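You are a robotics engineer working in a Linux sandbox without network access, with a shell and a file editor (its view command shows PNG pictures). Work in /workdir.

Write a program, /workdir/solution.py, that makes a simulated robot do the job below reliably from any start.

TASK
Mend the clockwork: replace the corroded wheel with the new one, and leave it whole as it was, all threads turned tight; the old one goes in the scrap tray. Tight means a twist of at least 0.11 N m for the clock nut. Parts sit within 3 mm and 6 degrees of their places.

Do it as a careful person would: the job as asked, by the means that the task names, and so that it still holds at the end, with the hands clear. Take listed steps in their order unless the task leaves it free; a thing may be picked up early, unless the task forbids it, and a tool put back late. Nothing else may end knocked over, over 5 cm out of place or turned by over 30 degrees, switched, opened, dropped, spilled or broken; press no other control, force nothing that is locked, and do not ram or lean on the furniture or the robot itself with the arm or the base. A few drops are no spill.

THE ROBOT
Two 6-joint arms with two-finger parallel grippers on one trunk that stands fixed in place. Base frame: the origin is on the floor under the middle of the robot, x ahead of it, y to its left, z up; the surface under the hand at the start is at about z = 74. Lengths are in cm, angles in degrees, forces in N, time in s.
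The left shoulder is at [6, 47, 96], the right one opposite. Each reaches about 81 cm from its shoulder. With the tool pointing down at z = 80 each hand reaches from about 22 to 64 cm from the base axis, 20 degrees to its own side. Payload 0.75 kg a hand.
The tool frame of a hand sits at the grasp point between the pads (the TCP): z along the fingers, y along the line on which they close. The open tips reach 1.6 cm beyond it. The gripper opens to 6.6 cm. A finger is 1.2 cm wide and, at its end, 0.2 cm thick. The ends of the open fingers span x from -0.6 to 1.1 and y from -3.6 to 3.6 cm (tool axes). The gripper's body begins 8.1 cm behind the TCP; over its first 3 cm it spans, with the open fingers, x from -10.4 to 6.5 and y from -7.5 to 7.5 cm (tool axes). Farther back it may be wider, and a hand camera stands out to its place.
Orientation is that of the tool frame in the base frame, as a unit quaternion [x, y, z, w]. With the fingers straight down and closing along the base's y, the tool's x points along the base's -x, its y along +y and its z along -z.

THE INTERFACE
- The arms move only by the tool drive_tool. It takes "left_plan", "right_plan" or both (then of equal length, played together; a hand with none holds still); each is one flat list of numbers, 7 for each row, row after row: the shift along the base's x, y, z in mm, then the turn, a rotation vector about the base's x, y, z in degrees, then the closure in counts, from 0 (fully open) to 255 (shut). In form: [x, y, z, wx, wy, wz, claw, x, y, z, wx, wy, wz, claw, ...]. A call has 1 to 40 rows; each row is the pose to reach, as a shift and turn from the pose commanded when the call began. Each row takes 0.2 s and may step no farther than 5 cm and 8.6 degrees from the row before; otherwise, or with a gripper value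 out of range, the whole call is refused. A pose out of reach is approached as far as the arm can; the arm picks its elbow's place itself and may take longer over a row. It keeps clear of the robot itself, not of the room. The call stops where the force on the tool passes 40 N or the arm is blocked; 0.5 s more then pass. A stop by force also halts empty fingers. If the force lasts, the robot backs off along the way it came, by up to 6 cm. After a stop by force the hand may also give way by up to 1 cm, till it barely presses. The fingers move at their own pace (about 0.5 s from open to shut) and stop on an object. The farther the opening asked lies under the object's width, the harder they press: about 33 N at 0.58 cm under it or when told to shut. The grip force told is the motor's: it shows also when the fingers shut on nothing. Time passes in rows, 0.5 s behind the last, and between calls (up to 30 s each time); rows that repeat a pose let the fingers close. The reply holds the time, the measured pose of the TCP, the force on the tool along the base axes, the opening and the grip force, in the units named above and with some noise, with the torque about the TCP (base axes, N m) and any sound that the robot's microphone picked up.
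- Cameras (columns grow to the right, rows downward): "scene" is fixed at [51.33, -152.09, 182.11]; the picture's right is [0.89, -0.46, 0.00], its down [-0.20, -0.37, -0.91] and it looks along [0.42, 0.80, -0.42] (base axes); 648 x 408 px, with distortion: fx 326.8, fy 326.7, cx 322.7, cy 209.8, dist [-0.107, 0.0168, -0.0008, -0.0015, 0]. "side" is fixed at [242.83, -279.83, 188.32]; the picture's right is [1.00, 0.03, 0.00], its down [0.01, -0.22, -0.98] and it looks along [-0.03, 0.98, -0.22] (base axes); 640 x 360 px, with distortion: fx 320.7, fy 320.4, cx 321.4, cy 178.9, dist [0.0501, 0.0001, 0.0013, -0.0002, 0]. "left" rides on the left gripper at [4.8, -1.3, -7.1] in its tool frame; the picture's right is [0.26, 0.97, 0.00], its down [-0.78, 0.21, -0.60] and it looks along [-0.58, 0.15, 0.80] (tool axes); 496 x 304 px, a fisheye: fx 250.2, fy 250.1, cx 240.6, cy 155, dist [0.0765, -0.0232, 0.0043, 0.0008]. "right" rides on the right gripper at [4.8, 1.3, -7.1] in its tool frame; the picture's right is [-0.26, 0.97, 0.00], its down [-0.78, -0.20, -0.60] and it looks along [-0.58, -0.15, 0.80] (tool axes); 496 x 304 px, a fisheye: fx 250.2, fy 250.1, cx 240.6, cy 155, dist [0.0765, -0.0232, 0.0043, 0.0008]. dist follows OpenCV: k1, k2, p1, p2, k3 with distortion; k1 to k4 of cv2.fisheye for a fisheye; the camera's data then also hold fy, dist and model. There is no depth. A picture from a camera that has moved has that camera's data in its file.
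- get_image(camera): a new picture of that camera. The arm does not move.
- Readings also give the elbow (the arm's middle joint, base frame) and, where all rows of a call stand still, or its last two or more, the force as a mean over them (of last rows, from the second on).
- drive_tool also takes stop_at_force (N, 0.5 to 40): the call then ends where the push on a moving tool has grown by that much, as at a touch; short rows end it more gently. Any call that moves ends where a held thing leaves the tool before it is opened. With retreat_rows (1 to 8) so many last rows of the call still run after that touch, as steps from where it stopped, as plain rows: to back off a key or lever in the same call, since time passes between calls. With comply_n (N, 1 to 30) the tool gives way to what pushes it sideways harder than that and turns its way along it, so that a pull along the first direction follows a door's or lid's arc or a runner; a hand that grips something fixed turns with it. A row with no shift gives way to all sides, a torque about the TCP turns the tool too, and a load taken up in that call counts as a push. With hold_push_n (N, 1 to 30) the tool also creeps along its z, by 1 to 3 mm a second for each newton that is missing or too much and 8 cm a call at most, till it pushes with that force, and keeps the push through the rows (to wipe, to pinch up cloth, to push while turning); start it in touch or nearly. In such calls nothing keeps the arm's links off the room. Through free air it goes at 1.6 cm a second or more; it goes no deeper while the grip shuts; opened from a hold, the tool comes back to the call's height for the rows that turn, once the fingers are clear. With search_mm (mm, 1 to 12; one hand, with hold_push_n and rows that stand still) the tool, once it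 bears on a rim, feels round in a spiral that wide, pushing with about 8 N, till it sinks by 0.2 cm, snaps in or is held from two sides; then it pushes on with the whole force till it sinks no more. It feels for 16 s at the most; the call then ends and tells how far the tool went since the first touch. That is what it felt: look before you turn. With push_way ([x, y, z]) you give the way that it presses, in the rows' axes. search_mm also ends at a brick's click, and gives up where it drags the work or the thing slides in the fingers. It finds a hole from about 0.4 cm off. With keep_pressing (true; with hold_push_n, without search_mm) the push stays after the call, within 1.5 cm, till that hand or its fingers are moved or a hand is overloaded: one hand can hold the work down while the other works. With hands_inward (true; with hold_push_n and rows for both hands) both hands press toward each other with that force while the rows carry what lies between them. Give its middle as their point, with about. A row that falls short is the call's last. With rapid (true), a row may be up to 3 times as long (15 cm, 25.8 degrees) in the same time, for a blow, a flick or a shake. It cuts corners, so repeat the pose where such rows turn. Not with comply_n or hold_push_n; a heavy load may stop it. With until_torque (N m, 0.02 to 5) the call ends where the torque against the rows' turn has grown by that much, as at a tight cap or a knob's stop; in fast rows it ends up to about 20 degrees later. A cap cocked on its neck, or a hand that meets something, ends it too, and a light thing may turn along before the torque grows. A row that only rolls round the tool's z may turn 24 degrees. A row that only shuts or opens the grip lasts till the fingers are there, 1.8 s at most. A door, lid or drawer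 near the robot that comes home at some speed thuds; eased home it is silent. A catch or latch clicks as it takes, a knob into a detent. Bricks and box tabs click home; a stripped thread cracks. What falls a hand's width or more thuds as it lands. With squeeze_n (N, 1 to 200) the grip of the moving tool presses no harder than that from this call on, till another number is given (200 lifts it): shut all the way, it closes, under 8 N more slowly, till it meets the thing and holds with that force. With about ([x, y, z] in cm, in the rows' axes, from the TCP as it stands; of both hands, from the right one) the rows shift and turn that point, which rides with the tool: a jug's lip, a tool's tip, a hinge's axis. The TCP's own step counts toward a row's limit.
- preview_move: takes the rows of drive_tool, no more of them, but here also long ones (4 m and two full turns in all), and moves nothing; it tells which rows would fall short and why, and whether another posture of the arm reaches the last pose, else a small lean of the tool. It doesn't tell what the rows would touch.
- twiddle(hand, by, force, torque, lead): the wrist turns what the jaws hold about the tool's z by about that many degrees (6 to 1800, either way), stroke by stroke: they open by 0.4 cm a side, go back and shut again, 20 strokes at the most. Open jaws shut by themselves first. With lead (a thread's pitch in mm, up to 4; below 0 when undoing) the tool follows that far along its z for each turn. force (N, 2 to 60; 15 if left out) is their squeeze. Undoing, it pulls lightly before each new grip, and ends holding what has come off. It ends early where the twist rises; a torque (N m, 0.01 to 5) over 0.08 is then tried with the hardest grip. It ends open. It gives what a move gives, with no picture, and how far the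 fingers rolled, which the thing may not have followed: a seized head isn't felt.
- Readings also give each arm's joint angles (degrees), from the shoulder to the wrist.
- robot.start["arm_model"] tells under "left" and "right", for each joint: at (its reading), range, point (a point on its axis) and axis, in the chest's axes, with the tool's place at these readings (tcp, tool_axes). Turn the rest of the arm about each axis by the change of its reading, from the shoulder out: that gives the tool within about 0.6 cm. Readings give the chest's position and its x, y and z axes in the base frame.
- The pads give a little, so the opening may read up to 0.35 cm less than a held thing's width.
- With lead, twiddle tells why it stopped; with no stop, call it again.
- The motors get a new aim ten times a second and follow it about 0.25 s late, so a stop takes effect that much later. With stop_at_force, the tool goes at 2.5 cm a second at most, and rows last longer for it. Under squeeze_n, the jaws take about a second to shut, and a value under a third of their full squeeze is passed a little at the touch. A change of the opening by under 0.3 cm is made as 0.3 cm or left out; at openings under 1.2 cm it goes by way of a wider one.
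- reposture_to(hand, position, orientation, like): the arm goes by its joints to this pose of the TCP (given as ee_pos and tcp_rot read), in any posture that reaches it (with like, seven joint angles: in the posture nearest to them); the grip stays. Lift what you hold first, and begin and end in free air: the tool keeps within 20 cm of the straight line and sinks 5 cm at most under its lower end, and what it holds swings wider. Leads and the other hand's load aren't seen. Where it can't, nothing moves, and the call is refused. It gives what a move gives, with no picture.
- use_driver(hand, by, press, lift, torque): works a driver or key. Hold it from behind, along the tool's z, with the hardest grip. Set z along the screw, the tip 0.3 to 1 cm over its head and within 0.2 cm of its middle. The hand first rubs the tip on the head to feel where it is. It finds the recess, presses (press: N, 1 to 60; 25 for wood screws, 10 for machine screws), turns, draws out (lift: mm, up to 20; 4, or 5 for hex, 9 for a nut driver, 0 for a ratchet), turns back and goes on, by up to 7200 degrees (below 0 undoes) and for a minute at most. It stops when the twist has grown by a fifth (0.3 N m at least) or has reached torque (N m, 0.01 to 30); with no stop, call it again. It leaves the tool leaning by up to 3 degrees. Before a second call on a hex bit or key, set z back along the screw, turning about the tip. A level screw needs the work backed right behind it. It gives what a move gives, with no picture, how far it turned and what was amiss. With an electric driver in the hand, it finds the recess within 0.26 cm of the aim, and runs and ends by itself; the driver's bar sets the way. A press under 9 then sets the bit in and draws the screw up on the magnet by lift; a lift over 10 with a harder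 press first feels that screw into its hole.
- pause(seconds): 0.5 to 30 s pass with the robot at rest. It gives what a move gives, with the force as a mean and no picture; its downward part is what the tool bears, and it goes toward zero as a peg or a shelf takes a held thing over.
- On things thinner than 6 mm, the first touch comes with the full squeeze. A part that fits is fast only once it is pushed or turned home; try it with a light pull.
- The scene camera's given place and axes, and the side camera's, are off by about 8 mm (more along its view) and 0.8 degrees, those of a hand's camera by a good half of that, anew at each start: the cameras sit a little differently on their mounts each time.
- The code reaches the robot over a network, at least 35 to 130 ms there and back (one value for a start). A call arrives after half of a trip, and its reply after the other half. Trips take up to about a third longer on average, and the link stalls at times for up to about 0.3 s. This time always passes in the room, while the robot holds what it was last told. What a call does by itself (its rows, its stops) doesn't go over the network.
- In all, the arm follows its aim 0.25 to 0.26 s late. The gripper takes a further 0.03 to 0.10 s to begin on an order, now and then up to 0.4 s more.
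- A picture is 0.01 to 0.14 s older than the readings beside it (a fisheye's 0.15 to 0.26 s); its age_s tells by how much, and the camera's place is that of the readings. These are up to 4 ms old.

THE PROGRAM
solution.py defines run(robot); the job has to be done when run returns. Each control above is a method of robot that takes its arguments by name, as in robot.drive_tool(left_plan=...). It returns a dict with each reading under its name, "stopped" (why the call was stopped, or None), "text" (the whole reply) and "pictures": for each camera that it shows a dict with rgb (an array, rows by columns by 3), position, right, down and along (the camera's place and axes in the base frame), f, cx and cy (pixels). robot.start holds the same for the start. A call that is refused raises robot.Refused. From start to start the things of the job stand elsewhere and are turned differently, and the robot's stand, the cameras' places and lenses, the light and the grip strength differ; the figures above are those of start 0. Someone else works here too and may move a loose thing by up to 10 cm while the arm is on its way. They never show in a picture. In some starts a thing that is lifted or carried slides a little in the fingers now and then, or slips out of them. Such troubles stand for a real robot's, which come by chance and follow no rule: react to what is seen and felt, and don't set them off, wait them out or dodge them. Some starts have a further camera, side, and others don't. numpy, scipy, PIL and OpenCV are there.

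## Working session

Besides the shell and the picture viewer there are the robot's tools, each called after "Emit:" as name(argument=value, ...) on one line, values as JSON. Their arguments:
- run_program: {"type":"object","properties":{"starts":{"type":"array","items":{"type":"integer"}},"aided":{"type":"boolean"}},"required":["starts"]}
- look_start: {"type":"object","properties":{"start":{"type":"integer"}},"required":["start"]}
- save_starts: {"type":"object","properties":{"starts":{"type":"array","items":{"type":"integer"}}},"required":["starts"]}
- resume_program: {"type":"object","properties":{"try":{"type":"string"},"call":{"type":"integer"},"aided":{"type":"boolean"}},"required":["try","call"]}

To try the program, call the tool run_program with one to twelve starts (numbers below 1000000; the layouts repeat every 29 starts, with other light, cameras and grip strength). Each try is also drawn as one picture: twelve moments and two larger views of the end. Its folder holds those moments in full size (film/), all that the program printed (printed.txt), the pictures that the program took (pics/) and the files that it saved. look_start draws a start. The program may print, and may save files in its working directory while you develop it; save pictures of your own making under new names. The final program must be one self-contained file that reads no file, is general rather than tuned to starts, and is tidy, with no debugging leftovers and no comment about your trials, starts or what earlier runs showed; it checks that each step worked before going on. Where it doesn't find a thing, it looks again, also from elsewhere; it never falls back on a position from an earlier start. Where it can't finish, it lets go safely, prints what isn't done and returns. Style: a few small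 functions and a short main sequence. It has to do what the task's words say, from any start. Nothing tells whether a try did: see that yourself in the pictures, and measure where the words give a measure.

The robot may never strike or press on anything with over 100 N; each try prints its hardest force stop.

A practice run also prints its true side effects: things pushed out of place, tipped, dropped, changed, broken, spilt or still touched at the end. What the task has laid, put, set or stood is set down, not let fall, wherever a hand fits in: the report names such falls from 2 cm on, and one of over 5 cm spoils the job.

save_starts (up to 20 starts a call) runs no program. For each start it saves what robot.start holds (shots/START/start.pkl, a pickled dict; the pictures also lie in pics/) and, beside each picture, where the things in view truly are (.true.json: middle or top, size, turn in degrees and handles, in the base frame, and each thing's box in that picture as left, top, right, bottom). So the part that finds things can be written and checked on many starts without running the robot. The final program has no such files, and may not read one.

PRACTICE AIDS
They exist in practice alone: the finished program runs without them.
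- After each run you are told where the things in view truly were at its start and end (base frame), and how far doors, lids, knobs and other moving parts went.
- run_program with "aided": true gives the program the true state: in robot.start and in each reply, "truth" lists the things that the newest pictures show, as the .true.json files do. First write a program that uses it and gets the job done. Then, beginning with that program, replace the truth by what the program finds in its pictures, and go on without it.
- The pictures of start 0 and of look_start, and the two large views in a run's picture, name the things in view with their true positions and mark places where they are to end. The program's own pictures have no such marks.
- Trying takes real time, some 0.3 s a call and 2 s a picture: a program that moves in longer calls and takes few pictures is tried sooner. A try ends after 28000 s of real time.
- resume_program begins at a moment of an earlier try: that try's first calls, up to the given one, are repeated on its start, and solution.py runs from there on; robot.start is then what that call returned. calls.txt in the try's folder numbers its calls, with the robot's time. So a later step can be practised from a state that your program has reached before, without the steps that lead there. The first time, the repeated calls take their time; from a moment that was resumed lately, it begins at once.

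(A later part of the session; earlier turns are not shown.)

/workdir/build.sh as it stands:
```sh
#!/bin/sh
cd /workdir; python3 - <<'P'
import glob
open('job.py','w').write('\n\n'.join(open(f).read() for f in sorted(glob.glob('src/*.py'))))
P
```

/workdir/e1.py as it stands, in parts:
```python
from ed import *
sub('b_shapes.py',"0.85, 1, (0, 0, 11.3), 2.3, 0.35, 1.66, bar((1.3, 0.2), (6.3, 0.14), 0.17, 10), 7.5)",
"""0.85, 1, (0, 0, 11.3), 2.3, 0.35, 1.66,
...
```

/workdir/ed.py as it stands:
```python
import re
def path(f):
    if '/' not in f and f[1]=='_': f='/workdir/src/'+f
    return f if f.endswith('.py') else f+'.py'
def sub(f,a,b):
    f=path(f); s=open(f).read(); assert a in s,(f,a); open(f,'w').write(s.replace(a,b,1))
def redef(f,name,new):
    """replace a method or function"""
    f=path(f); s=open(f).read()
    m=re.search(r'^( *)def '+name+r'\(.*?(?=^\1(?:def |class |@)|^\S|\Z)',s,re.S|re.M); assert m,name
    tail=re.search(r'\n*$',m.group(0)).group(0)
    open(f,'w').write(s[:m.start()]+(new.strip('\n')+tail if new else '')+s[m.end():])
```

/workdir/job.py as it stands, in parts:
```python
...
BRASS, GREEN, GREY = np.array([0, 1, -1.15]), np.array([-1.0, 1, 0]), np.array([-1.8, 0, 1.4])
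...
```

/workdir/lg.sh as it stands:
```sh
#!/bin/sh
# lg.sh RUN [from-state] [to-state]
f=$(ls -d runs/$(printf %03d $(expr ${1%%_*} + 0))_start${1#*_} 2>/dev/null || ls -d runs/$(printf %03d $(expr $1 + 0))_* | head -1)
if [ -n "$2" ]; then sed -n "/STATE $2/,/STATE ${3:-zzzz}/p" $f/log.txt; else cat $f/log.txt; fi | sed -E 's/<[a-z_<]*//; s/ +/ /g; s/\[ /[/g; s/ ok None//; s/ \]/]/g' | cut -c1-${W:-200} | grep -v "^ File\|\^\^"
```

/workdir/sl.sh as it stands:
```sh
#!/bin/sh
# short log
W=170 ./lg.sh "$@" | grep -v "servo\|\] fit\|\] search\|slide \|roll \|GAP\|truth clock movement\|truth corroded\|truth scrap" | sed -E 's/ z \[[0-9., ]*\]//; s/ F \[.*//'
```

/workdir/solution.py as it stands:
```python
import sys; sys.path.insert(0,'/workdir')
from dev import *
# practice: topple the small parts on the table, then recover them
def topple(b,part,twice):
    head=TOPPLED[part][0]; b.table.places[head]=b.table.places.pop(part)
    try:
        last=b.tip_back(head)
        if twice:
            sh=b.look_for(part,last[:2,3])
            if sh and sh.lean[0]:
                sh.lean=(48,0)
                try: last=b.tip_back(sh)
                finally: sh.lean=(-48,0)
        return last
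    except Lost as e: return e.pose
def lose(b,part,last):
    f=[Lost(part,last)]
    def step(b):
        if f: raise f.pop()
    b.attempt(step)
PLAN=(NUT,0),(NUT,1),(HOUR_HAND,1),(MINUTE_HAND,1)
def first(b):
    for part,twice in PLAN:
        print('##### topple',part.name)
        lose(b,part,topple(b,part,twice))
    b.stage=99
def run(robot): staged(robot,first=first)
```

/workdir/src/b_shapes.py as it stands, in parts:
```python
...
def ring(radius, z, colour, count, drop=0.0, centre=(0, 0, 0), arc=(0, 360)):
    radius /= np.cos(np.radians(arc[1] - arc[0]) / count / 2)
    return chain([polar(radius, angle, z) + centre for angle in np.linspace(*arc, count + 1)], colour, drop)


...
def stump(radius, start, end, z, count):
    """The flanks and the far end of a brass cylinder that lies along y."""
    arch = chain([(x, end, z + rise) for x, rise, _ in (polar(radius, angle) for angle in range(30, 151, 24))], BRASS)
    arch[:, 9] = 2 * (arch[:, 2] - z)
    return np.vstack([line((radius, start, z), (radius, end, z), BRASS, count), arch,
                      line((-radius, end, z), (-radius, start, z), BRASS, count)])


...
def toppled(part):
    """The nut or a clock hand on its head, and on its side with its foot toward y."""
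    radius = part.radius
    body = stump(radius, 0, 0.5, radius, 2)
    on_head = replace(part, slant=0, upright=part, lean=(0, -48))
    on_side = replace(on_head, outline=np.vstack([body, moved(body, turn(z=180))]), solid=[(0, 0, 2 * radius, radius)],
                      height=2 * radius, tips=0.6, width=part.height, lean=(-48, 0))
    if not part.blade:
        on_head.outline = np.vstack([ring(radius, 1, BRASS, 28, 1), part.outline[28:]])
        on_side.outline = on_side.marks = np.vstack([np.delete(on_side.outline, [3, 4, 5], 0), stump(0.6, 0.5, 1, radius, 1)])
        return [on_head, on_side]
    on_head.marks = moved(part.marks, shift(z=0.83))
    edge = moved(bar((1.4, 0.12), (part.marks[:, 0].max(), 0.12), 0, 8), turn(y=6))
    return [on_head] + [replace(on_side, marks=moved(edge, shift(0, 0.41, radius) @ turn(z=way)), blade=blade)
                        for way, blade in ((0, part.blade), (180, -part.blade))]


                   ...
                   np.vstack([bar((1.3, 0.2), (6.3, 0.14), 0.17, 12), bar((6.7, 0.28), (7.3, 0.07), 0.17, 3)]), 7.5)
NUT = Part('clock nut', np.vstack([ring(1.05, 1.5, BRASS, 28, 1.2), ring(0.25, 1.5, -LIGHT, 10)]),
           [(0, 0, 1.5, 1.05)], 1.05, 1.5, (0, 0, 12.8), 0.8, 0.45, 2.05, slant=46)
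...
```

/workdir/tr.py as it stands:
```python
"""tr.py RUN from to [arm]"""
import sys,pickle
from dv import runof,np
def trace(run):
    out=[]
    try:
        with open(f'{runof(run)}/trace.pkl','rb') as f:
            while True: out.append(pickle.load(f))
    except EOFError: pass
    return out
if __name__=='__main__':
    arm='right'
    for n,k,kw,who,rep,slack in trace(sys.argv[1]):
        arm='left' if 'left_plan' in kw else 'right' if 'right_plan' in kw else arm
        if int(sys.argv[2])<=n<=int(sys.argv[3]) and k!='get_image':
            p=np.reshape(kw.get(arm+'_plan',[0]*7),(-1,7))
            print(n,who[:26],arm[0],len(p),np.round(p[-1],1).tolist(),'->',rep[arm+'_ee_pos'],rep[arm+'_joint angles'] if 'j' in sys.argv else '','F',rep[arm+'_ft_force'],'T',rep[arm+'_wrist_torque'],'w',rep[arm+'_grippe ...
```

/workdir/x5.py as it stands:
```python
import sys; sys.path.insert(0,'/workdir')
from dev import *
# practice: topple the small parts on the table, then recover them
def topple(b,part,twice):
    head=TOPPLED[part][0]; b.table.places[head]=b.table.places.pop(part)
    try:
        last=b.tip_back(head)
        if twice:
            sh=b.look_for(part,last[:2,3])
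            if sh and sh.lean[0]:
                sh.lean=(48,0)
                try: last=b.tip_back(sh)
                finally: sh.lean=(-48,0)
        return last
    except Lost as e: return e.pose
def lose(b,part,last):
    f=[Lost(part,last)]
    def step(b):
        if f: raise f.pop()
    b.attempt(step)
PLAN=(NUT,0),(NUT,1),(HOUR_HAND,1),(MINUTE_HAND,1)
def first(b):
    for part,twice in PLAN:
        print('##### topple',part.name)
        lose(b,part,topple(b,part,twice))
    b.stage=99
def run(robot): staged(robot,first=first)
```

View /workdir/v/m1.png

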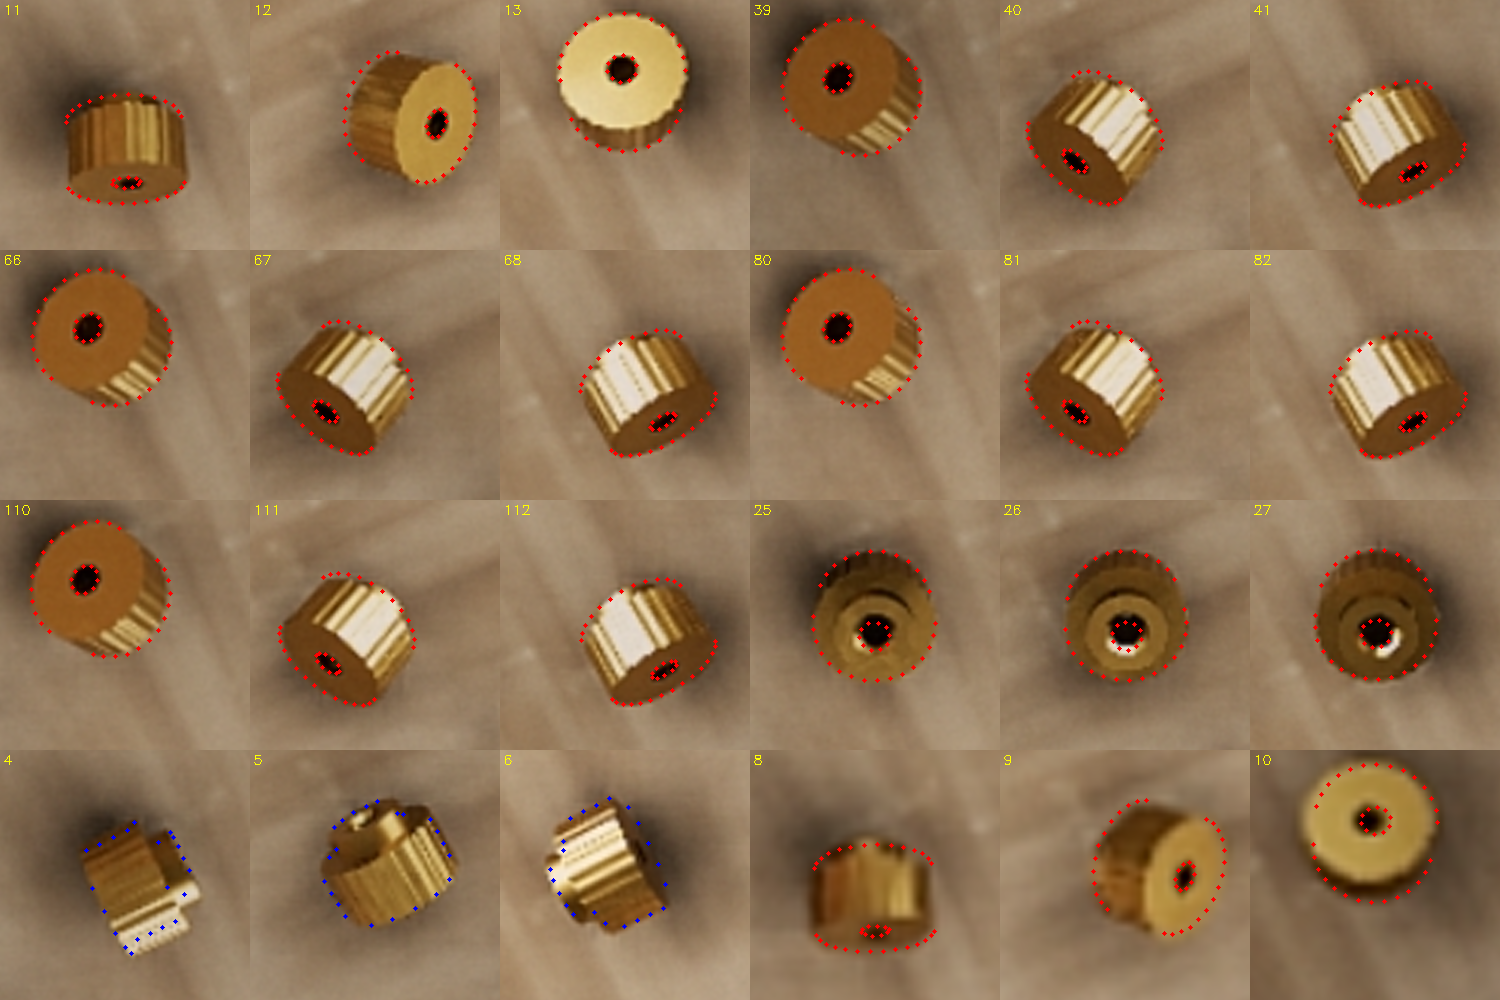

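```bash
cd /workdir && python3 - <<'E'
from ed import *
sub('b_shapes',"    body = stump(radius, 0, 0.5, radius, 2)","    body = stump(radius, 0, 0.52, radius, 2)")
sub('b_shapes',"ring(radius, 1, BRASS, 28, 1), part","ring(radius, 1.1, BRASS, 28, 1.1), part")
sub('b_shapes',"stump(0.6, 0.5, 1, radius, 1)","stump(0.65, 0.55, 0.97, radius, 1)")
sub('b_shapes',"ring(1.05, 1.5, BRASS, 28, 1.2)","ring(1.05, 1.5, BRASS, 28, 1.15)")
E
./build.sh; cp x5.py solution.py
```

```text
(no output)
```

Emit:
resume_program(try="054_start78", call=269, aided=true)

```text
start 78: the program ran to its end; ended at 5560 s after 2145 calls; force stops 1, the hardest at 40 N; side effects: none; picture: runs/058_start78/film.png
truly, at the start (base frame, cm): clock movement middle [44.7, -12.4, 80.8], turned -36.0 degrees; hour wheel middle [44.7, -12.4, 83.3], turned -36.0 degrees; new wheel middle [44.1, 19.8, 74.9], turned 92.0 degrees; dial ring middle [45.1, -11.9, 83.2], turned -36.0 degrees; minute hand middle [46.7, -9.8, 85.8], turned -36.0 degrees; hour hand middle [46.1, -10.6, 84.7], turned -36.0 degrees; clock nut middle [44.7, -12.4, 87.1], turned -36.0 degrees; corroded wheel middle [40.5, -13.1, 81.7], turned -36.0 degrees; scrap tray top [52.0, -46.0, 74.4], turned -90.0 degrees; scrap tray middle [52.0, -46.0, 75.2], turned -90.0 degrees
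truly, at the end (base frame, cm): clock movement middle [44.0, -13.9, 80.8], turned -31.0 degrees; hour wheel middle [34.0, -34.1, 75.8], turned -38.0 degrees; new wheel middle [44.1, 19.8, 74.9], turned 92.0 degrees; dial ring middle [34.3, -34.6, 74.4], turned -134.0 degrees; minute hand middle [45.0, -38.6, 74.2], turned -93.0 degrees; hour hand middle [35.7, -47.9, 74.5], turned -100.0 degrees; clock nut middle [41.3, -52.9, 74.7], turned -69.0 degrees; corroded wheel middle [39.9, -14.8, 81.7], turned -31.0 degrees; scrap tray top [52.0, -46.2, 74.4], turned -89.0 degrees; leaflet middle [74.3, 14.6, 87.3], turned 90.0 degrees; cream coil middle [92.0, 13.8, 78.4], turned 90.0 degrees; wireless case middle [100.5, -13.0, 79.2], turned 90.0 degrees; leaflet middle [74.1, -43.3, 87.3], turned -88.0 degrees; green coil middle [92.0, 20.0, 79.2], turned 90.0 degrees; orange valve middle [91.5, -41.7, 80.8], turned 125.0 degrees
truly, parts that move: wool winder cone turns from 0 (shut) to 360 (open) degrees: 0 at the start, 0 to 0 on the way, 0 at the end
done strip_dial_ring Trouble('the minute hand was not found') lost ['clock nut', 'clock nut', 'hour hand', 'minute hand', 'minute hand', 'minute hand', 'minute hand', 'minute hand', 'minute hand', 'minute hand'] calls 2145 pics 315 real 6437
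```

```bash
cd /workdir && ./sl.sh 58_78 | grep -v "^ truth" | cut -c1-130 | head -80
```

```text
resumed /workdir/runs/054_start78/state_strip_dial_ring.pkl
##### topple clock nut
 HOLD right clock nut#0 hits 0 cost 3.8 turned 0 usual True tilt 30
 grip grab 2.02 33.1 N at [41.96 -53.23 75.63]
=== STATE lost1_clock_nut t=394.6 calls 26
 >> drive_tool right hand out of reach, approached as far as the arm can: row 6 (row 6: joint 5 at its end (1 is at the shoulder);
 [1] HUNT clock nut#1 0.58 [41.43 -53.17 74.09] yaw 96 tilt 7 (45s) truth [41.8, -53.3, 75.0] yaw 185 tilt 90
 [4] HUNT clock nut#1 0.53 [41.6 -53.28 74.11] yaw 95 tilt 6 (4s) truth [41.8, -53.3, 75.0] yaw 185 tilt 90
 HOLD right clock nut#1 hits 0 cost 1.3 turned 180 usual True tilt 0
 grip grab 1.47 33.0 N at [41.76 -53.56 76.19]
 [8] HUNT clock nut 0.77 [40.92 -53.21 74.31] yaw 0 tilt 42 (48s) truth [41.5, -52.8, 75.0] yaw -61 tilt 46
 [11] HUNT clock nut 0.83 [40.89 -53.29 74.66] yaw -7 tilt 46 (4s) truth [41.5, -52.8, 75.0] yaw -61 tilt 46
##### topple clock nut
 HOLD right clock nut#0 hits 0 cost 3.4 turned 270 usual True tilt 17
 grip grab 2.02 33.2 N at [41.13 -52.8 76.56]
 [15] HUNT clock nut#1 0.64 [41.5 -52.22 74.19] yaw -163 tilt 16 (52s) truth [42.0, -52.8, 75.0] yaw -76 tilt 90
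 [18] HUNT clock nut#1 0.30 [41.19 -52.79 74.29] yaw -48 tilt 7 (4s) truth [42.0, -52.8, 75.0] yaw -76 tilt 90
 [21] HUNT clock nut#0 0.17 [52.68 -21.02 74.53] yaw 0 tilt 5 (34s) truth None
 [24] HUNT clock nut#0 0.19 [38.1 -23.96 83.96] yaw 0 tilt 9 (43s) truth [42.0, -52.8, 75.0] yaw -76 tilt 90
 [27] HUNT clock nut 0.14 [38.19 -22.34 76.84] yaw -13 tilt 56 (4s) truth [42.0, -52.8, 75.0] yaw -76 tilt 90
 [30] HUNT clock nut#1 0.21 [47.59 -7.24 85.4] yaw 97 tilt 6 (42s) truth [42.0, -52.8, 75.0] yaw -76 tilt 90
 [33] HUNT clock nut 0.09 [49.63 -6.32 83.65] yaw -3 tilt 54 (3s) truth [42.0, -52.8, 75.0] yaw -76 tilt 90
 [36] HUNT clock nut#1 0.25 [43.69 -19.85 85.68] yaw 7 tilt 2 (48s) truth [42.0, -52.8, 75.0] yaw -76 tilt 90
 [39] HUNT clock nut#1 0.13 [45.87 -19.97 83.91] yaw -123 tilt 10 (4s) truth [42.0, -52.8, 75.0] yaw -76 tilt 90
 [42] HUNT clock nut#1 0.17 [43.6 19.35 75.54] yaw -50 tilt 21 (50s) truth [42.0, -52.8, 75.0] yaw -76 tilt 90
 [45] HUNT clock nut#1 0.74 [41.65 -52.42 74.12] yaw -164 tilt 13 (48s) truth [42.0, -52.8, 75.0] yaw -76 tilt 90
 [48] HUNT clock nut#1 0.78 [41.38 -52.51 74.28] yaw -166 tilt 1 (4s) truth [42.0, -52.8, 75.0] yaw -76 tilt 90
 HOLD right clock nut#1 hits 0 cost 0.4 turned 180 usual True tilt 0
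 grip grab 1.47 33.0 N at [41.79 -52.56 76.16]
=== STATE lost2_clock_nut t=1166.8 calls 318
 [52] HUNT clock nut#0 0.77 [41.14 -52.27 73.95] yaw 0 tilt 3 (52s) truth None
 [55] HUNT clock nut#0 0.83 [41.02 -52.26 74.15] yaw -0 tilt 1 (4s) truth None
 HOLD right clock nut#0 hits 0 cost 3.9 turned 345 usual True tilt 30
 grip grab 2.03 33.2 N at [42.25 -52.54 75.57]
 [59] HUNT clock nut#1 0.44 [40.92 -53.27 73.92] yaw -90 tilt 6 (52s) truth [41.6, -53.2, 75.0] yaw -82 tilt 90
 [62] HUNT clock nut#1 0.62 [40.95 -53.43 74.13] yaw -81 tilt 14 (5s) truth [41.6, -53.2, 75.0] yaw -82 tilt 90
 HOLD right clock nut#1 hits 0 cost 1.1 turned 0 usual True tilt 0
 grip grab 1.47 33.4 N at [41.01 -53.45 76.23]
 [66] HUNT clock nut 0.51 [41.42 -52.52 74.27] yaw 7 tilt 40 (53s) truth [42.1, -53.0, 75.0] yaw -4 tilt 46
 [69] HUNT clock nut 0.74 [41.2 -52.49 74.65] yaw 10 tilt 46 (4s) truth [42.1, -53.0, 75.0] yaw -4 tilt 46
##### topple hour hand
 HOLD right hour hand#0 hits 0 cost 3.8 turned 0 usual True tilt 30
 grip grab 1.98 32.8 N at [33.93 -47.99 75.32]
 [73] HUNT hour hand#1 0.48 [32.56 -47.35 74.13] yaw 79 tilt 5 (39s) truth [33.5, -45.2, 74.8] yaw -13 tilt 90
 [76] HUNT hour hand#1 0.60 [32.45 -47.43 74.31] yaw 76 tilt 2 (12s) truth [33.5, -45.2, 74.8] yaw -13 tilt 90
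 HOLD right hour hand#1 hits 0 cost 6.2 turned 0 usual True tilt 0
 grip grab 0.93 32.9 N at [32.37 -46.96 76.19]
=== STATE lost3_hour_hand t=1637.9 calls 520
 [80] HUNT hour hand 0.67 [33.17 -48.92 74.18] yaw -7 tilt 14 (34s) truth [35.8, -49.2, 74.5] yaw 175 tilt 180
 [83] HUNT hour hand#0 0.82 [32.98 -48.99 74.15] yaw -6 tilt 2 (10s) truth [35.8, -49.2, 74.5] yaw 175 tilt 180
 HOLD right hour hand#0 hits 0 cost 3.8 turned 0 usual True tilt 30
 grip grab 1.98 33.1 N at [34.13 -49.26 75.31]
 [87] HUNT hour hand#2 0.54 [33.73 -45.7 74.09] yaw -97 tilt 4 (33s) truth [34.5, -43.5, 74.8] yaw 171 tilt 90
 [90] HUNT hour hand#2 0.63 [33.62 -45.68 74.39] yaw -99 tilt 3 (10s) truth [34.5, -43.5, 74.8] yaw 171 tilt 90
 HOLD right hour hand#2 hits 0 cost 1.2 turned 180 usual True tilt 0
 grip grab 0.94 32.8 N at [33.85 -45.24 76.2]
 [94] HUNT hour hand 0.77 [32.89 -47.44 74.09] yaw -9 tilt 3 (34s) truth [35.7, -47.9, 74.5] yaw -10 tilt 0
 [97] HUNT hour hand 0.88 [32.85 -47.42 74.26] yaw -10 tilt 2 (10s) truth [35.7, -47.9, 74.5] yaw -10 tilt 0
##### topple minute hand
 HOLD right minute hand#0 hits 0 cost 3.8 turned 0 usual True tilt 30
 grip grab 1.65 33.1 N at [47.19 -32.59 75.24]
 [101] HUNT minute hand#1 0.44 [47.32 -31.09 74.32] yaw 69 tilt 12 (34s) truth [49.2, -28.3, 74.6] yaw -24 tilt 90
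 [104] HUNT minute hand#1 0.60 [47.34 -31.19 74.19] yaw 67 tilt 5 (11s) truth [49.2, -28.3, 74.6] yaw -24 tilt 90
 HOLD right minute hand#1 hits 0 cost 0.6 turned 0 usual True tilt 0
 grip grab 0.93 33.3 N at [47.18 -30.77 76.15]
=== STATE lost4_minute_hand t=2131.8 calls 725
 [108] HUNT minute hand#0 0.40 [46.17 -32.7 74.53] yaw 79 tilt 9 (31s) truth [47.5, -29.7, 75.6] yaw 240 tilt 123
 [111] HUNT minute hand#0 0.37 [46.15 -32.73 74.94] yaw 78 tilt 11 (11s) truth [47.5, -29.7, 75.6] yaw 240 tilt 123
 HOLD right minute hand#0 hits 0 cost 9.9 turned 300 usual False tilt 5
 grip grab 0.0 25.8 N at [46.46 -32.45 76.97]
=== STATE lost5_minute_hand t=2240.3 calls 767
 [115] HUNT minute hand#0 0.75 [46.78 -32.1 74.] yaw 50 tilt 9 (32s) truth [49.5, -29.7, 74.2] yaw 230 tilt 173
 [118] HUNT minute hand#0 0.87 [46.71 -32.11 74.3] yaw 50 tilt 8 (12s) truth [49.5, -29.7, 74.2] yaw 230 tilt 173
 HOLD right minute hand#0 hits 0 cost 11.2 turned 330 usual False tilt 15
 grip grab 1.57 32.8 N at [47.53 -31.56 75.38]
 [122] HUNT minute hand#0 0.80 [45.42 -31.28 74.02] yaw 165 tilt 9 (30s) truth [42.7, -30.6, 74.2] yaw -15 tilt 173
 [125] HUNT minute hand#0 0.65 [45.33 -31.3 74.28] yaw 166 tilt 8 (11s) truth [42.7, -30.6, 74.2] yaw -15 tilt 173
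 HOLD right minute hand#0 hits 0 cost 11.7 turned 180 usual False tilt 15
 grip grab 1.65 33.1 N at [46.1 -31.28 75.39]
 [129] HUNT minute hand#0 0.71 [46.26 -32.54 74.17] yaw -45 tilt 9 (32s) truth [49.2, -35.1, 74.2] yaw 136 tilt 173
```

```bash
cd /workdir; ./sl.sh 58_78 | grep -v "^ truth" | cut -c1-150 | tail -n +81 | grep -v "HUNT.* 0\.[012][0-9] " | head -70
```

```text
 [132] HUNT minute hand#0 0.88 [46.23 -32.62 74.23] yaw -45 tilt 8 (12s) truth [49.2, -35.1, 74.2] yaw 136 tilt 173
 HOLD right minute hand#0 hits 0 cost 4.8 turned 0 usual True tilt 30
 grip grab 1.65 33.1 N at [47.25 -33.51 75.29]
 [136] HUNT minute hand 0.55 [46.52 -31.04 74.11] yaw 63 tilt 9 (31s) truth [48.6, -28.3, 74.2] yaw 243 tilt 173
 [139] HUNT minute hand#0 0.69 [46.47 -31.15 74.31] yaw 64 tilt 7 (10s) truth [48.6, -28.3, 74.2] yaw 243 tilt 173
 HOLD right minute hand#0 hits 0 cost 12.0 turned 270 usual False tilt 15
 >> drive_tool stopped in row 1 (right hand): the force on the tool passed its limit at 40 N (the readings are from after the stop); the commanded pos
 grip grab 0.0 25.4 N at [47.4 -31.43 76.03]
=== STATE lost6_minute_hand t=2727.9 calls 978
 [143] HUNT minute hand#0 0.80 [46.44 -28.96 74.04] yaw -35 tilt 8 (32s) truth [49.7, -31.1, 74.2] yaw 145 tilt 173
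 [146] HUNT minute hand#0 0.85 [46.37 -28.96 74.27] yaw -35 tilt 8 (11s) truth [49.7, -31.1, 74.2] yaw 145 tilt 173
 HOLD right minute hand#0 hits 0 cost 12.5 turned 330 usual False tilt 15
 grip grab 1.57 32.9 N at [46.71 -29.81 75.46]
 [150] HUNT minute hand#0 0.79 [45.48 -32. 74.01] yaw 156 tilt 2 (32s) truth [43.0, -30.7, 74.5] yaw -24 tilt 180
 [153] HUNT minute hand#0 0.82 [45.39 -31.94 74.17] yaw 156 tilt 3 (11s) truth [43.0, -30.7, 74.5] yaw -24 tilt 180
 HOLD right minute hand#0 hits 0 cost 11.2 turned 225 usual False tilt 15
 grip grab 1.7 32.8 N at [46.29 -31.74 75.39]
 [157] HUNT minute hand#0 0.80 [45.17 -31.78 74.07] yaw -126 tilt 12 (31s) truth [43.9, -34.7, 74.2] yaw 54 tilt 173
 [160] HUNT minute hand#0 0.85 [45.16 -31.87 74.27] yaw -126 tilt 7 (11s) truth [43.9, -34.7, 74.2] yaw 54 tilt 173
 HOLD right minute hand#0 hits 0 cost 11.2 turned 135 usual False tilt 15
 grip grab 1.7 32.9 N at [45.96 -31.87 75.59]
 [164] HUNT minute hand#0 0.78 [46.25 -32.48 73.97] yaw 6 tilt 9 (32s) truth [50.1, -32.4, 74.2] yaw 186 tilt 173
 [167] HUNT minute hand#0 0.80 [46.12 -32.62 74.26] yaw 6 tilt 8 (11s) truth [50.1, -32.4, 74.2] yaw 186 tilt 173
 HOLD right minute hand#0 hits 0 cost 4.1 turned 0 usual True tilt 30
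 grip grab 1.65 32.9 N at [47.27 -32.48 75.28]
 [171] HUNT minute hand#0 0.71 [45.66 -31.68 74.13] yaw 105 tilt 14 (31s) truth [45.4, -28.8, 75.3] yaw -77 tilt 167
 [174] HUNT minute hand#0 0.88 [45.61 -31.71 74.36] yaw 104 tilt 13 (11s) truth [45.4, -28.8, 75.3] yaw -77 tilt 167
 HOLD right minute hand#0 hits 0 cost 11.3 turned 285 usual False tilt 15
 grip grab 0.0 26.3 N at [46.2 -31.53 75.88]
=== STATE lost7_minute_hand t=3334.3 calls 1234
 [178] HUNT minute hand 0.60 [42.43 -32.16 74.04] yaw 82 tilt 9 (31s) truth [43.5, -29.1, 74.2] yaw 263 tilt 173
 [181] HUNT minute hand#0 0.83 [42.4 -32.29 74.31] yaw 83 tilt 7 (11s) truth [43.5, -29.1, 74.2] yaw 263 tilt 173
 HOLD right minute hand#0 hits 0 cost 11.2 turned 285 usual False tilt 15
 grip grab 0.0 26.3 N at [43.23 -32.04 75.81]
=== STATE lost8_minute_hand t=3445.0 calls 1277
 [185] HUNT minute hand 0.64 [39.54 -31.33 74.24] yaw 55 tilt 11 (32s) truth [42.0, -28.8, 74.2] yaw 237 tilt 173
 [188] HUNT minute hand#0 0.88 [39.54 -31.53 74.31] yaw 57 tilt 7 (11s) truth [42.0, -28.8, 74.2] yaw 237 tilt 173
 HOLD right minute hand#0 hits 0 cost 11.3 turned 315 usual False tilt 15
 grip grab 1.58 33.1 N at [40.52 -31.04 75.43]
 [192] HUNT minute hand#0 0.76 [45.71 -31.71 73.97] yaw 128 tilt 4 (26s) truth [44.2, -29.2, 74.5] yaw -52 tilt 180
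 [195] HUNT minute hand#0 0.85 [45.61 -31.72 74.16] yaw 128 tilt 2 (10s) truth [44.2, -29.2, 74.5] yaw -52 tilt 180
 HOLD right minute hand#0 hits 0 cost 11.2 turned 240 usual False tilt 15
 grip grab 1.57 32.9 N at [46.6 -31.65 75.39]
 [199] HUNT minute hand#0 0.68 [45.98 -32.42 74.06] yaw -139 tilt 9 (30s) truth [44.0, -34.8, 74.2] yaw 41 tilt 173
 [202] HUNT minute hand#0 0.79 [45.93 -32.49 74.32] yaw -139 tilt 7 (11s) truth [44.0, -34.8, 74.2] yaw 41 tilt 173
 HOLD right minute hand#0 hits 0 cost 11.2 turned 150 usual False tilt 15
 grip grab 1.58 32.9 N at [46.51 -32.25 75.39]
 [206] HUNT minute hand#0 0.79 [46.04 -32.64 73.99] yaw -37 tilt 7 (32s) truth [49.2, -34.9, 74.2] yaw 143 tilt 173
 [209] HUNT minute hand#0 0.91 [45.97 -32.69 74.21] yaw -38 tilt 8 (11s) truth [49.2, -34.9, 74.2] yaw 143 tilt 173
 HOLD right minute hand#0 hits 0 cost 4.8 turned 0 usual True tilt 30
 grip grab 1.65 33.0 N at [47.06 -33.56 75.38]
 [213] HUNT minute hand#0 0.76 [45.17 -31.31 74.18] yaw 125 tilt 9 (28s) truth [43.8, -28.7, 74.2] yaw -55 tilt 173
 [216] HUNT minute hand#0 0.69 [45.08 -31.34 74.29] yaw 124 tilt 9 (11s) truth [43.8, -28.7, 74.2] yaw -55 tilt 173
 HOLD right minute hand#0 hits 0 cost 11.7 turned 225 usual False tilt 15
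 grip grab 1.7 33.1 N at [45.85 -31.36 75.39]
 [220] HUNT minute hand#0 0.56 [45.97 -32.59 74.11] yaw -131 tilt 16 (31s) truth [44.4, -35.3, 74.2] yaw 49 tilt 173
 [223] HUNT minute hand#0 0.87 [45.97 -32.65 74.3] yaw -131 tilt 8 (11s) truth [44.4, -35.3, 74.2] yaw 49 tilt 173
 HOLD right minute hand#0 hits 0 cost 11.2 turned 150 usual False tilt 15
 grip grab 1.57 33.2 N at [46.71 -32.4 75.37]
 >> drive_tool stopped in row 8 (right hand): the held thing left the tool; the commanded pose is now the measured one
=== STATE lost9_minute_hand t=4183.2 calls 1602
 [227] HUNT minute hand#0 0.76 [46.76 -37.81 74.12] yaw -168 tilt 6 (31s) truth [44.1, -38.8, 74.4] yaw 12 tilt 178
 [230] HUNT minute hand#0 0.86 [46.74 -37.92 74.18] yaw -168 tilt 2 (11s) truth [44.1, -38.8, 74.4] yaw 12 tilt 178
 HOLD right minute hand#0 hits 1 cost 15.9 turned 285 usual False tilt 15
 grip grab 0.0 25.8 N at [46.49 -37.1 76.24]
=== STATE lost10_minute_hand t=4295.5 calls 1646
 [258] HUNT minute hand 0.35 [32.8 -47.29 74.46] yaw -12 tilt 10 (37s) truth [45.0, -38.6, 74.2] yaw -3 tilt 173
 [261] HUNT minute hand 0.30 [32.73 -47.39 74.7] yaw -9 tilt 10 (12s) truth [45.0, -38.6, 74.2] yaw -3 tilt 173
 HOLD right clock nut hits 0 cost 13.5 turned 330 usual False tilt 32
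 grip grab 2.0 33.0 N at [42.29 -53.71 76.15]
```

```bash
cd /workdir && grep -n "truth clock movement\|truth scrap\|>> \|STATE" runs/058_start78/log.txt | cut -c1-150; python3 - <<'E'
from tr import *
T=trace('58_78')
for n,k,kw,who,rep,sl in T:
    if k=='drive_tool' and 'right_plan' in kw and np.linalg.norm(rep['right_ft_force'])>14: print(n,who,rep['right_ee_pos'],rep['right_ft_force'],rep['right_joint angles'])
E
```

```text
3:      truth clock movement [44.7, -12.4, 80.8] yaw 54 tilt 0 z [74.0, 87.6]
11:      truth scrap tray [52.0, -46.0, 75.2] yaw 0 tilt 0 z [74.0, 76.4]
19:=== STATE lost1_clock_nut t=394.6 calls 26
20:   >> drive_tool right hand out of reach, approached as far as the arm can: row 6 (row 6: joint 5 at its end (1 is at the shoulder); short by 1.0 c
62:=== STATE lost2_clock_nut t=1166.8 calls 318
108:=== STATE lost3_hour_hand t=1637.9 calls 520
156:=== STATE lost4_minute_hand t=2131.8 calls 725
169:=== STATE lost5_minute_hand t=2240.3 calls 767
213:   >> drive_tool stopped in row 1 (right hand): the force on the tool passed its limit at 40 N (the readings are from after the stop); the command
215:=== STATE lost6_minute_hand t=2727.9 calls 978
271:=== STATE lost7_minute_hand t=3334.3 calls 1234
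283:=== STATE lost8_minute_hand t=3445.0 calls 1277
350:   >> drive_tool stopped in row 8 (right hand): the held thing left the tool; the commanded pose is now the measured one
351:=== STATE lost9_minute_hand t=4183.2 calls 1602
363:=== STATE lost10_minute_hand t=4295.5 calls 1646
365:      truth scrap tray [52.0, -46.2, 75.2] yaw 1 tilt 0 z [74.0, 76.4]
409:      truth clock movement [44.0, -13.9, 80.8] yaw 59 tilt 0 z [74.0, 87.6]
1892 drive<move<travel [38.65, -17.06, 86.56] [10.2, 14.8, -10.3] [41.6, 21.2, 0.0, 99.8, 2.6, 52.8, -85.7]
1893 drive<move<travel [37.99, -18.39, 87.11] [10.2, 14.0, -24.3] [41.0, 20.3, 0.0, 99.8, 2.0, 57.3, -83.3]
2130 drive<move<travel [67.71, -7.23, 82.99] [-18.4, -11.6, 5.2] [32.4, 68.3, 0.0, 29.2, 2.0, 39.6, -89.5]
2131 drive<grip<circle [67.71, -7.23, 83.0] [-19.5, -11.9, 4.3] [32.4, 68.3, 0.0, 29.2, 2.0, 39.6, -89.5]
2135 drive<move<travel [68.7, -6.36, 86.88] [-10.6, -6.3, 20.6] [32.8, 66.5, 0.0, 28.0, 0.9, 37.2, 2.0]
2136 drive<grip<circle [68.74, -6.34, 86.88] [-2.8, -1.3, 20.7] [32.8, 66.6, 0.0, 28.0, 0.9, 37.0, 2.0]
```

```bash
cd /workdir && sed -n 385,415p runs/058_start78/log.txt | sed -E 's/ +/ /g' | cut -c1-260; python3 tr.py 58_78 1876 1896 | cut -c1-200
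```

```text
 slide put<pick<fetch 6 calls left 1.00 err [ 0.15 -0.1 -1. 0.09 -0.41 0.46] z/F 0.00/2 -0.23/1 -0.56/2 -0.68/1 -0.86/1 -0.95/6
 truth clock nut [41.6, -53.0, 74.7] yaw 22 tilt 0 z [74.0, 75.5]
 [271] search sight<locate<take score 1.00 at [ 41.24 -53. 74. ] yaw -15
 [271] fit settle<sight<locate share 1.00 at [ 41.17 -52.98 74.01] yaw -15.0 tilt 0.0 moved [-0.07 0.02 0.01 -0. -0. -0. ]
 HOLD right clock nut hits 0 cost 0.1 turned 0 usual True tilt 0
 servo take<pick<fetch 2 calls ok None err [-0.07 0. -0.09 -0.34 -0.62 0.26]
 slide reach<take<pick 4 calls left 0.01 err [ 0.06 -0.03 -0.01 -0.35 -0.39 0.01] z/F 0.00/2 -0.12/1 -0.59/2 -0.86/1
 servo reach<take<pick 0 calls ok None err [ 0.06 -0.03 -0.01 -0.35 -0.39 0.01]
 grip grab<take<pick 2.02 33.0 N at [ 41.4 -53.1 76.04] F [-2.7, 0.3, 2.0]
 truth clock nut [41.7, -53.0, 79.2] yaw 21 tilt 1 z [78.4, 79.9]
 [272] search see_load<look<pick score 0.99 at [ 41.35 -52.94 78.4 ] yaw -15
 [272] fit settle<see_load<look share 1.00 at [ 41.3 -52.92 78.38] yaw -15.2 tilt 1.0 moved [-0.05 0.03 -0.02 -0.15 -0.37 0.04]
 slide put<strip<recover 8 calls left 0.66 err [ 0.11 -0.16 -0.66 -0.15 -0.17 0.3 ] z/F 0.00/0 -0.22/2 -0.53/0 -0.77/2 -0.93/2 -1.25/2 -1.47/1 -1.51/7
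 truth clock nut [41.3, -52.9, 74.7] yaw 21 tilt 0 z [74.0, 75.5]
 [273] search sight<locate<strip score 1.00 at [ 41. -52.88 74. ] yaw -15
 [273] fit settle<sight<locate share 1.00 at [ 40.87 -52.86 74.02] yaw -15.0 tilt 0.0 moved [-0.13 0.02 0.02 0. -0. 0. ]
 HOLD right clock nut hits 0 cost 0.1 turned 0 usual True tilt 0
 [274] fit see_clock<hover<take_hold share 0.91 at [ 43.87 -12.26 73.91] yaw 53.9 tilt 0.1 moved [-0.19 -0.04 -0.09 0.09 -0.08 -0.01]
 servo take_hold<lift_off<<genexpr> 1 calls ok None err [ 0.06 -0. 0.06 -0.06 0.16 0. ]
 slide reach<take_hold<lift_off 4 calls left -0.13 err [ 0.08 0.1 0.13 -0.08 0.15 0.12] z/F 0.00/1 -0.12/2 -0.38/2 -0.73/2
 servo reach<take_hold<lift_off 0 calls ok None err [ 0.08 0.1 0.13 -0.08 0.15 0.12]
 grip grab<take_hold<lift_off 2.94 33.3 N at [ 39.19 -16.83 83.69] F [1.5, 2.1, 2.9]
 slide lift_off<<genexpr><take_off 12 calls left 0.05 err [ 0.18 0.03 0.05 -0.33 -0.22 0.55] z/F 0.00/-7 0.31/-5 0.49/-6 0.72/-6 0.93/-7 1.10/-8 1.43/-7 1.58/-9 1.74/-9 1.83/-9 1.85/-9 1.87/-10
 slide put<strip<recover 6 calls left 1.11 err [-0.04 0.09 -1.11 -0.12 0.08 0.28] z/F 0.00/-2 -0.23/0 -0.46/1 -0.71/1 -0.83/1 -0.95/11
 truth clock movement [44.0, -13.9, 80.8] yaw 59 tilt 0 z [74.0, 87.6]
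 truth hour wheel [44.0, -13.8, 83.3] yaw 61 tilt 0 z [81.5, 85.1]
 truth dial ring [34.3, -34.6, 74.4] yaw -44 tilt 0 z [74.0, 74.9]
 truth corroded wheel [39.9, -14.8, 81.7] yaw 59 tilt 0 z [80.8, 82.5]
 [275] search sight<locate<strip score 1.00 at [ 33.25 -34. 74. ] yaw -45
 [275] fit settle<sight<locate share 1.00 at [ 33.21 -33.96 74. ] yaw -45.2 tilt 0.1 moved [-0.04 0.04 0. -0.01 -0.08 -0.18]
 [275] search settle<sight<locate score 0.97 at [ 33.21 -33.96 74. ] yaw -44
1876 drive<nudge<slide r 1 [0.2, -0.0, -2.5, 0.0, 0.0, -0.0, 80.0] -> [39.82, -16.4, 84.31]  F [0.3, 1.3, 1.9] T [-0.05, 0.03, -0.02] w 4.51 0.0 
1877 drive<nudge<slide r 1 [-0.9, -0.2, -2.2, -0.0, -0.0, 0.2, 80.0] -> [39.68, -16.54, 83.96]  F [0.7, 0.3, 1.7] T [0.0, 0.01, 0.03] w 4.51 0.0 
1878 drive<grip<grab r 3 [0.0, 0.0, 0.0, 0.0, 0.0, 0.0, 255.0] -> [39.71, -16.53, 83.94]  F [1.5, 2.1, 2.9] T [-0.14, 0.02, -0.14] w 2.94 33.3 
1879 drive<move<lift_off r 3 [1.9, 1.2, 12.5, 3.9, -4.0, 0.4, 255.0] -> [39.71, -16.57, 83.96]  F [6.3, 5.3, -4.7] T [-0.16, 0.12, -0.27] w 2.94 33.5 
1880 drive<nudge<slide r 1 [-0.2, -0.2, 2.8, 0.0, 0.0, -0.0, 255.0] -> [39.71, -16.54, 84.14]  F [5.7, 6.0, -6.6] T [-0.14, 0.0, -0.31] w 2.94 33.1 
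1881 drive<slide<lift_off r 1 [-0.0, 0.0, 2.5, 0.0, 0.0, 0.0, 255.0] -> [39.74, -16.56, 84.45]  F [6.1, 6.0, -5.3] T [-0.07, 0.02, -0.34] w 2.94 33.5 
1882 drive<slide<lift_off r 1 [-0.0, 0.0, 2.5, 0.0, 0.0, 0.0, 255.0] -> [39.7, -16.59, 84.63]  F [5.6, 5.0, -6.4] T [-0.13, -0.03, -0.39] w 2.94 32.6 
1883 drive<slide<lift_off r 1 [-0.0, 0.0, 2.5, 0.0, 0.0, 0.0, 255.0] -> [39.68, -16.6, 84.86]  F [5.5, 5.7, -6.2] T [-0.09, -0.06, -0.48] w 2.94 32.8 
1884 drive<slide<lift_off r 1 [-0.0, 0.0, 2.5, 0.0, 0.0, 0.0, 255.0] -> [39.68, -16.62, 85.07]  F [5.8, 5.7, -7.1] T [-0.06, -0.09, -0.46] w 2.94 33.6 
1885 drive<slide<lift_off r 1 [-0.0, 0.0, 2.5, 0.0, 0.0, 0.0, 255.0] -> [39.67, -16.62, 85.24]  F [4.9, 5.4, -7.6] T [-0.07, -0.13, -0.39] w 2.94 32.9 
1886 drive<slide<lift_off r 1 [-0.0, 0.0, 2.5, 0.0, 0.0, 0.0, 255.0] -> [39.6, -16.63, 85.57]  F [5.2, 7.0, -6.8] T [-0.02, -0.14, -0.42] w 2.94 33.1 
1887 drive<slide<lift_off r 1 [-0.0, 0.0, 2.5, 0.0, 0.0, 0.0, 255.0] -> [39.57, -16.64, 85.72]  F [6.2, 6.7, -8.7] T [-0.1, -0.14, -0.48] w 2.94 32.9 
1888 drive<slide<lift_off r 1 [-0.0, 0.0, 2.5, 0.0, 0.0, 0.0, 255.0] -> [39.54, -16.62, 85.88]  F [5.5, 6.3, -9.3] T [-0.06, -0.1, -0.51] w 2.94 33.1 
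1889 drive<slide<lift_off r 1 [-0.0, 0.0, 1.8, 0.0, 0.0, 0.0, 255.0] -> [39.53, -16.61, 85.97]  F [5.7, 6.6, -9.2] T [-0.1, -0.07, -0.5] w 2.96 33.1 
1890 drive<slide<lift_off r 1 [-0.0, 0.0, 0.9, 0.0, 0.0, 0.0, 255.0] -> [39.53, -16.61, 85.99]  F [4.3, 7.4, -8.9] T [-0.04, -0.1, -0.46] w 2.96 33.3 
1891 drive<slide<lift_off r 1 [-0.0, 0.0, 0.7, 0.0, 0.0, 0.0, 255.0] -> [39.52, -16.6, 86.01]  F [5.7, 8.1, -9.8] T [-0.05, -0.13, -0.51] w 2.96 32.8 
1892 drive<move<travel r 4 [-11.3, -11.8, 0.3, -0.1, 1.7, -7.6, 255.0] -> [38.65, -17.06, 86.56]  F [10.2, 14.8, -10.3] T [0.08, -0.09, -0.61] w 3.01 32.6 
1893 drive<move<travel r 3 [4.0, -9.7, 30.3, -0.3, -0.1, -3.5, 255.0] -> [37.99, -18.39, 87.11]  F [10.2, 14.0, -24.3] T [0.35, -0.25, -0.31] w 3.01 32.9 
1894 drive<move<travel r 7 [-31.3, -36.5, 17.3, 2.2, 1.8, -33.3, 255.0] -> [35.63, -22.27, 91.73]  F [1.7, 2.3, -3.2] T [0.02, 0.14, 0.06] w 2.98 33.0 
1895 drive<move<travel r 4 [-9.2, -0.4, -65.0, 0.1, 3.1, -5.3, 255.0] -> [34.84, -22.28, 86.25]  F [-0.3, -0.4, 0.1] T [-0.05, 0.03, 0.13] w 2.98 33.4 
1896 drive<move<travel r 5 [-16.2, -20.8, 8.3, 0.9, 0.5, -17.6, 255.0] -> [33.2, -24.47, 86.13]  F [3.8, 3.5, -3.0] T [0.01, 0.18, 0.07] w 2.98 33.2 
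```

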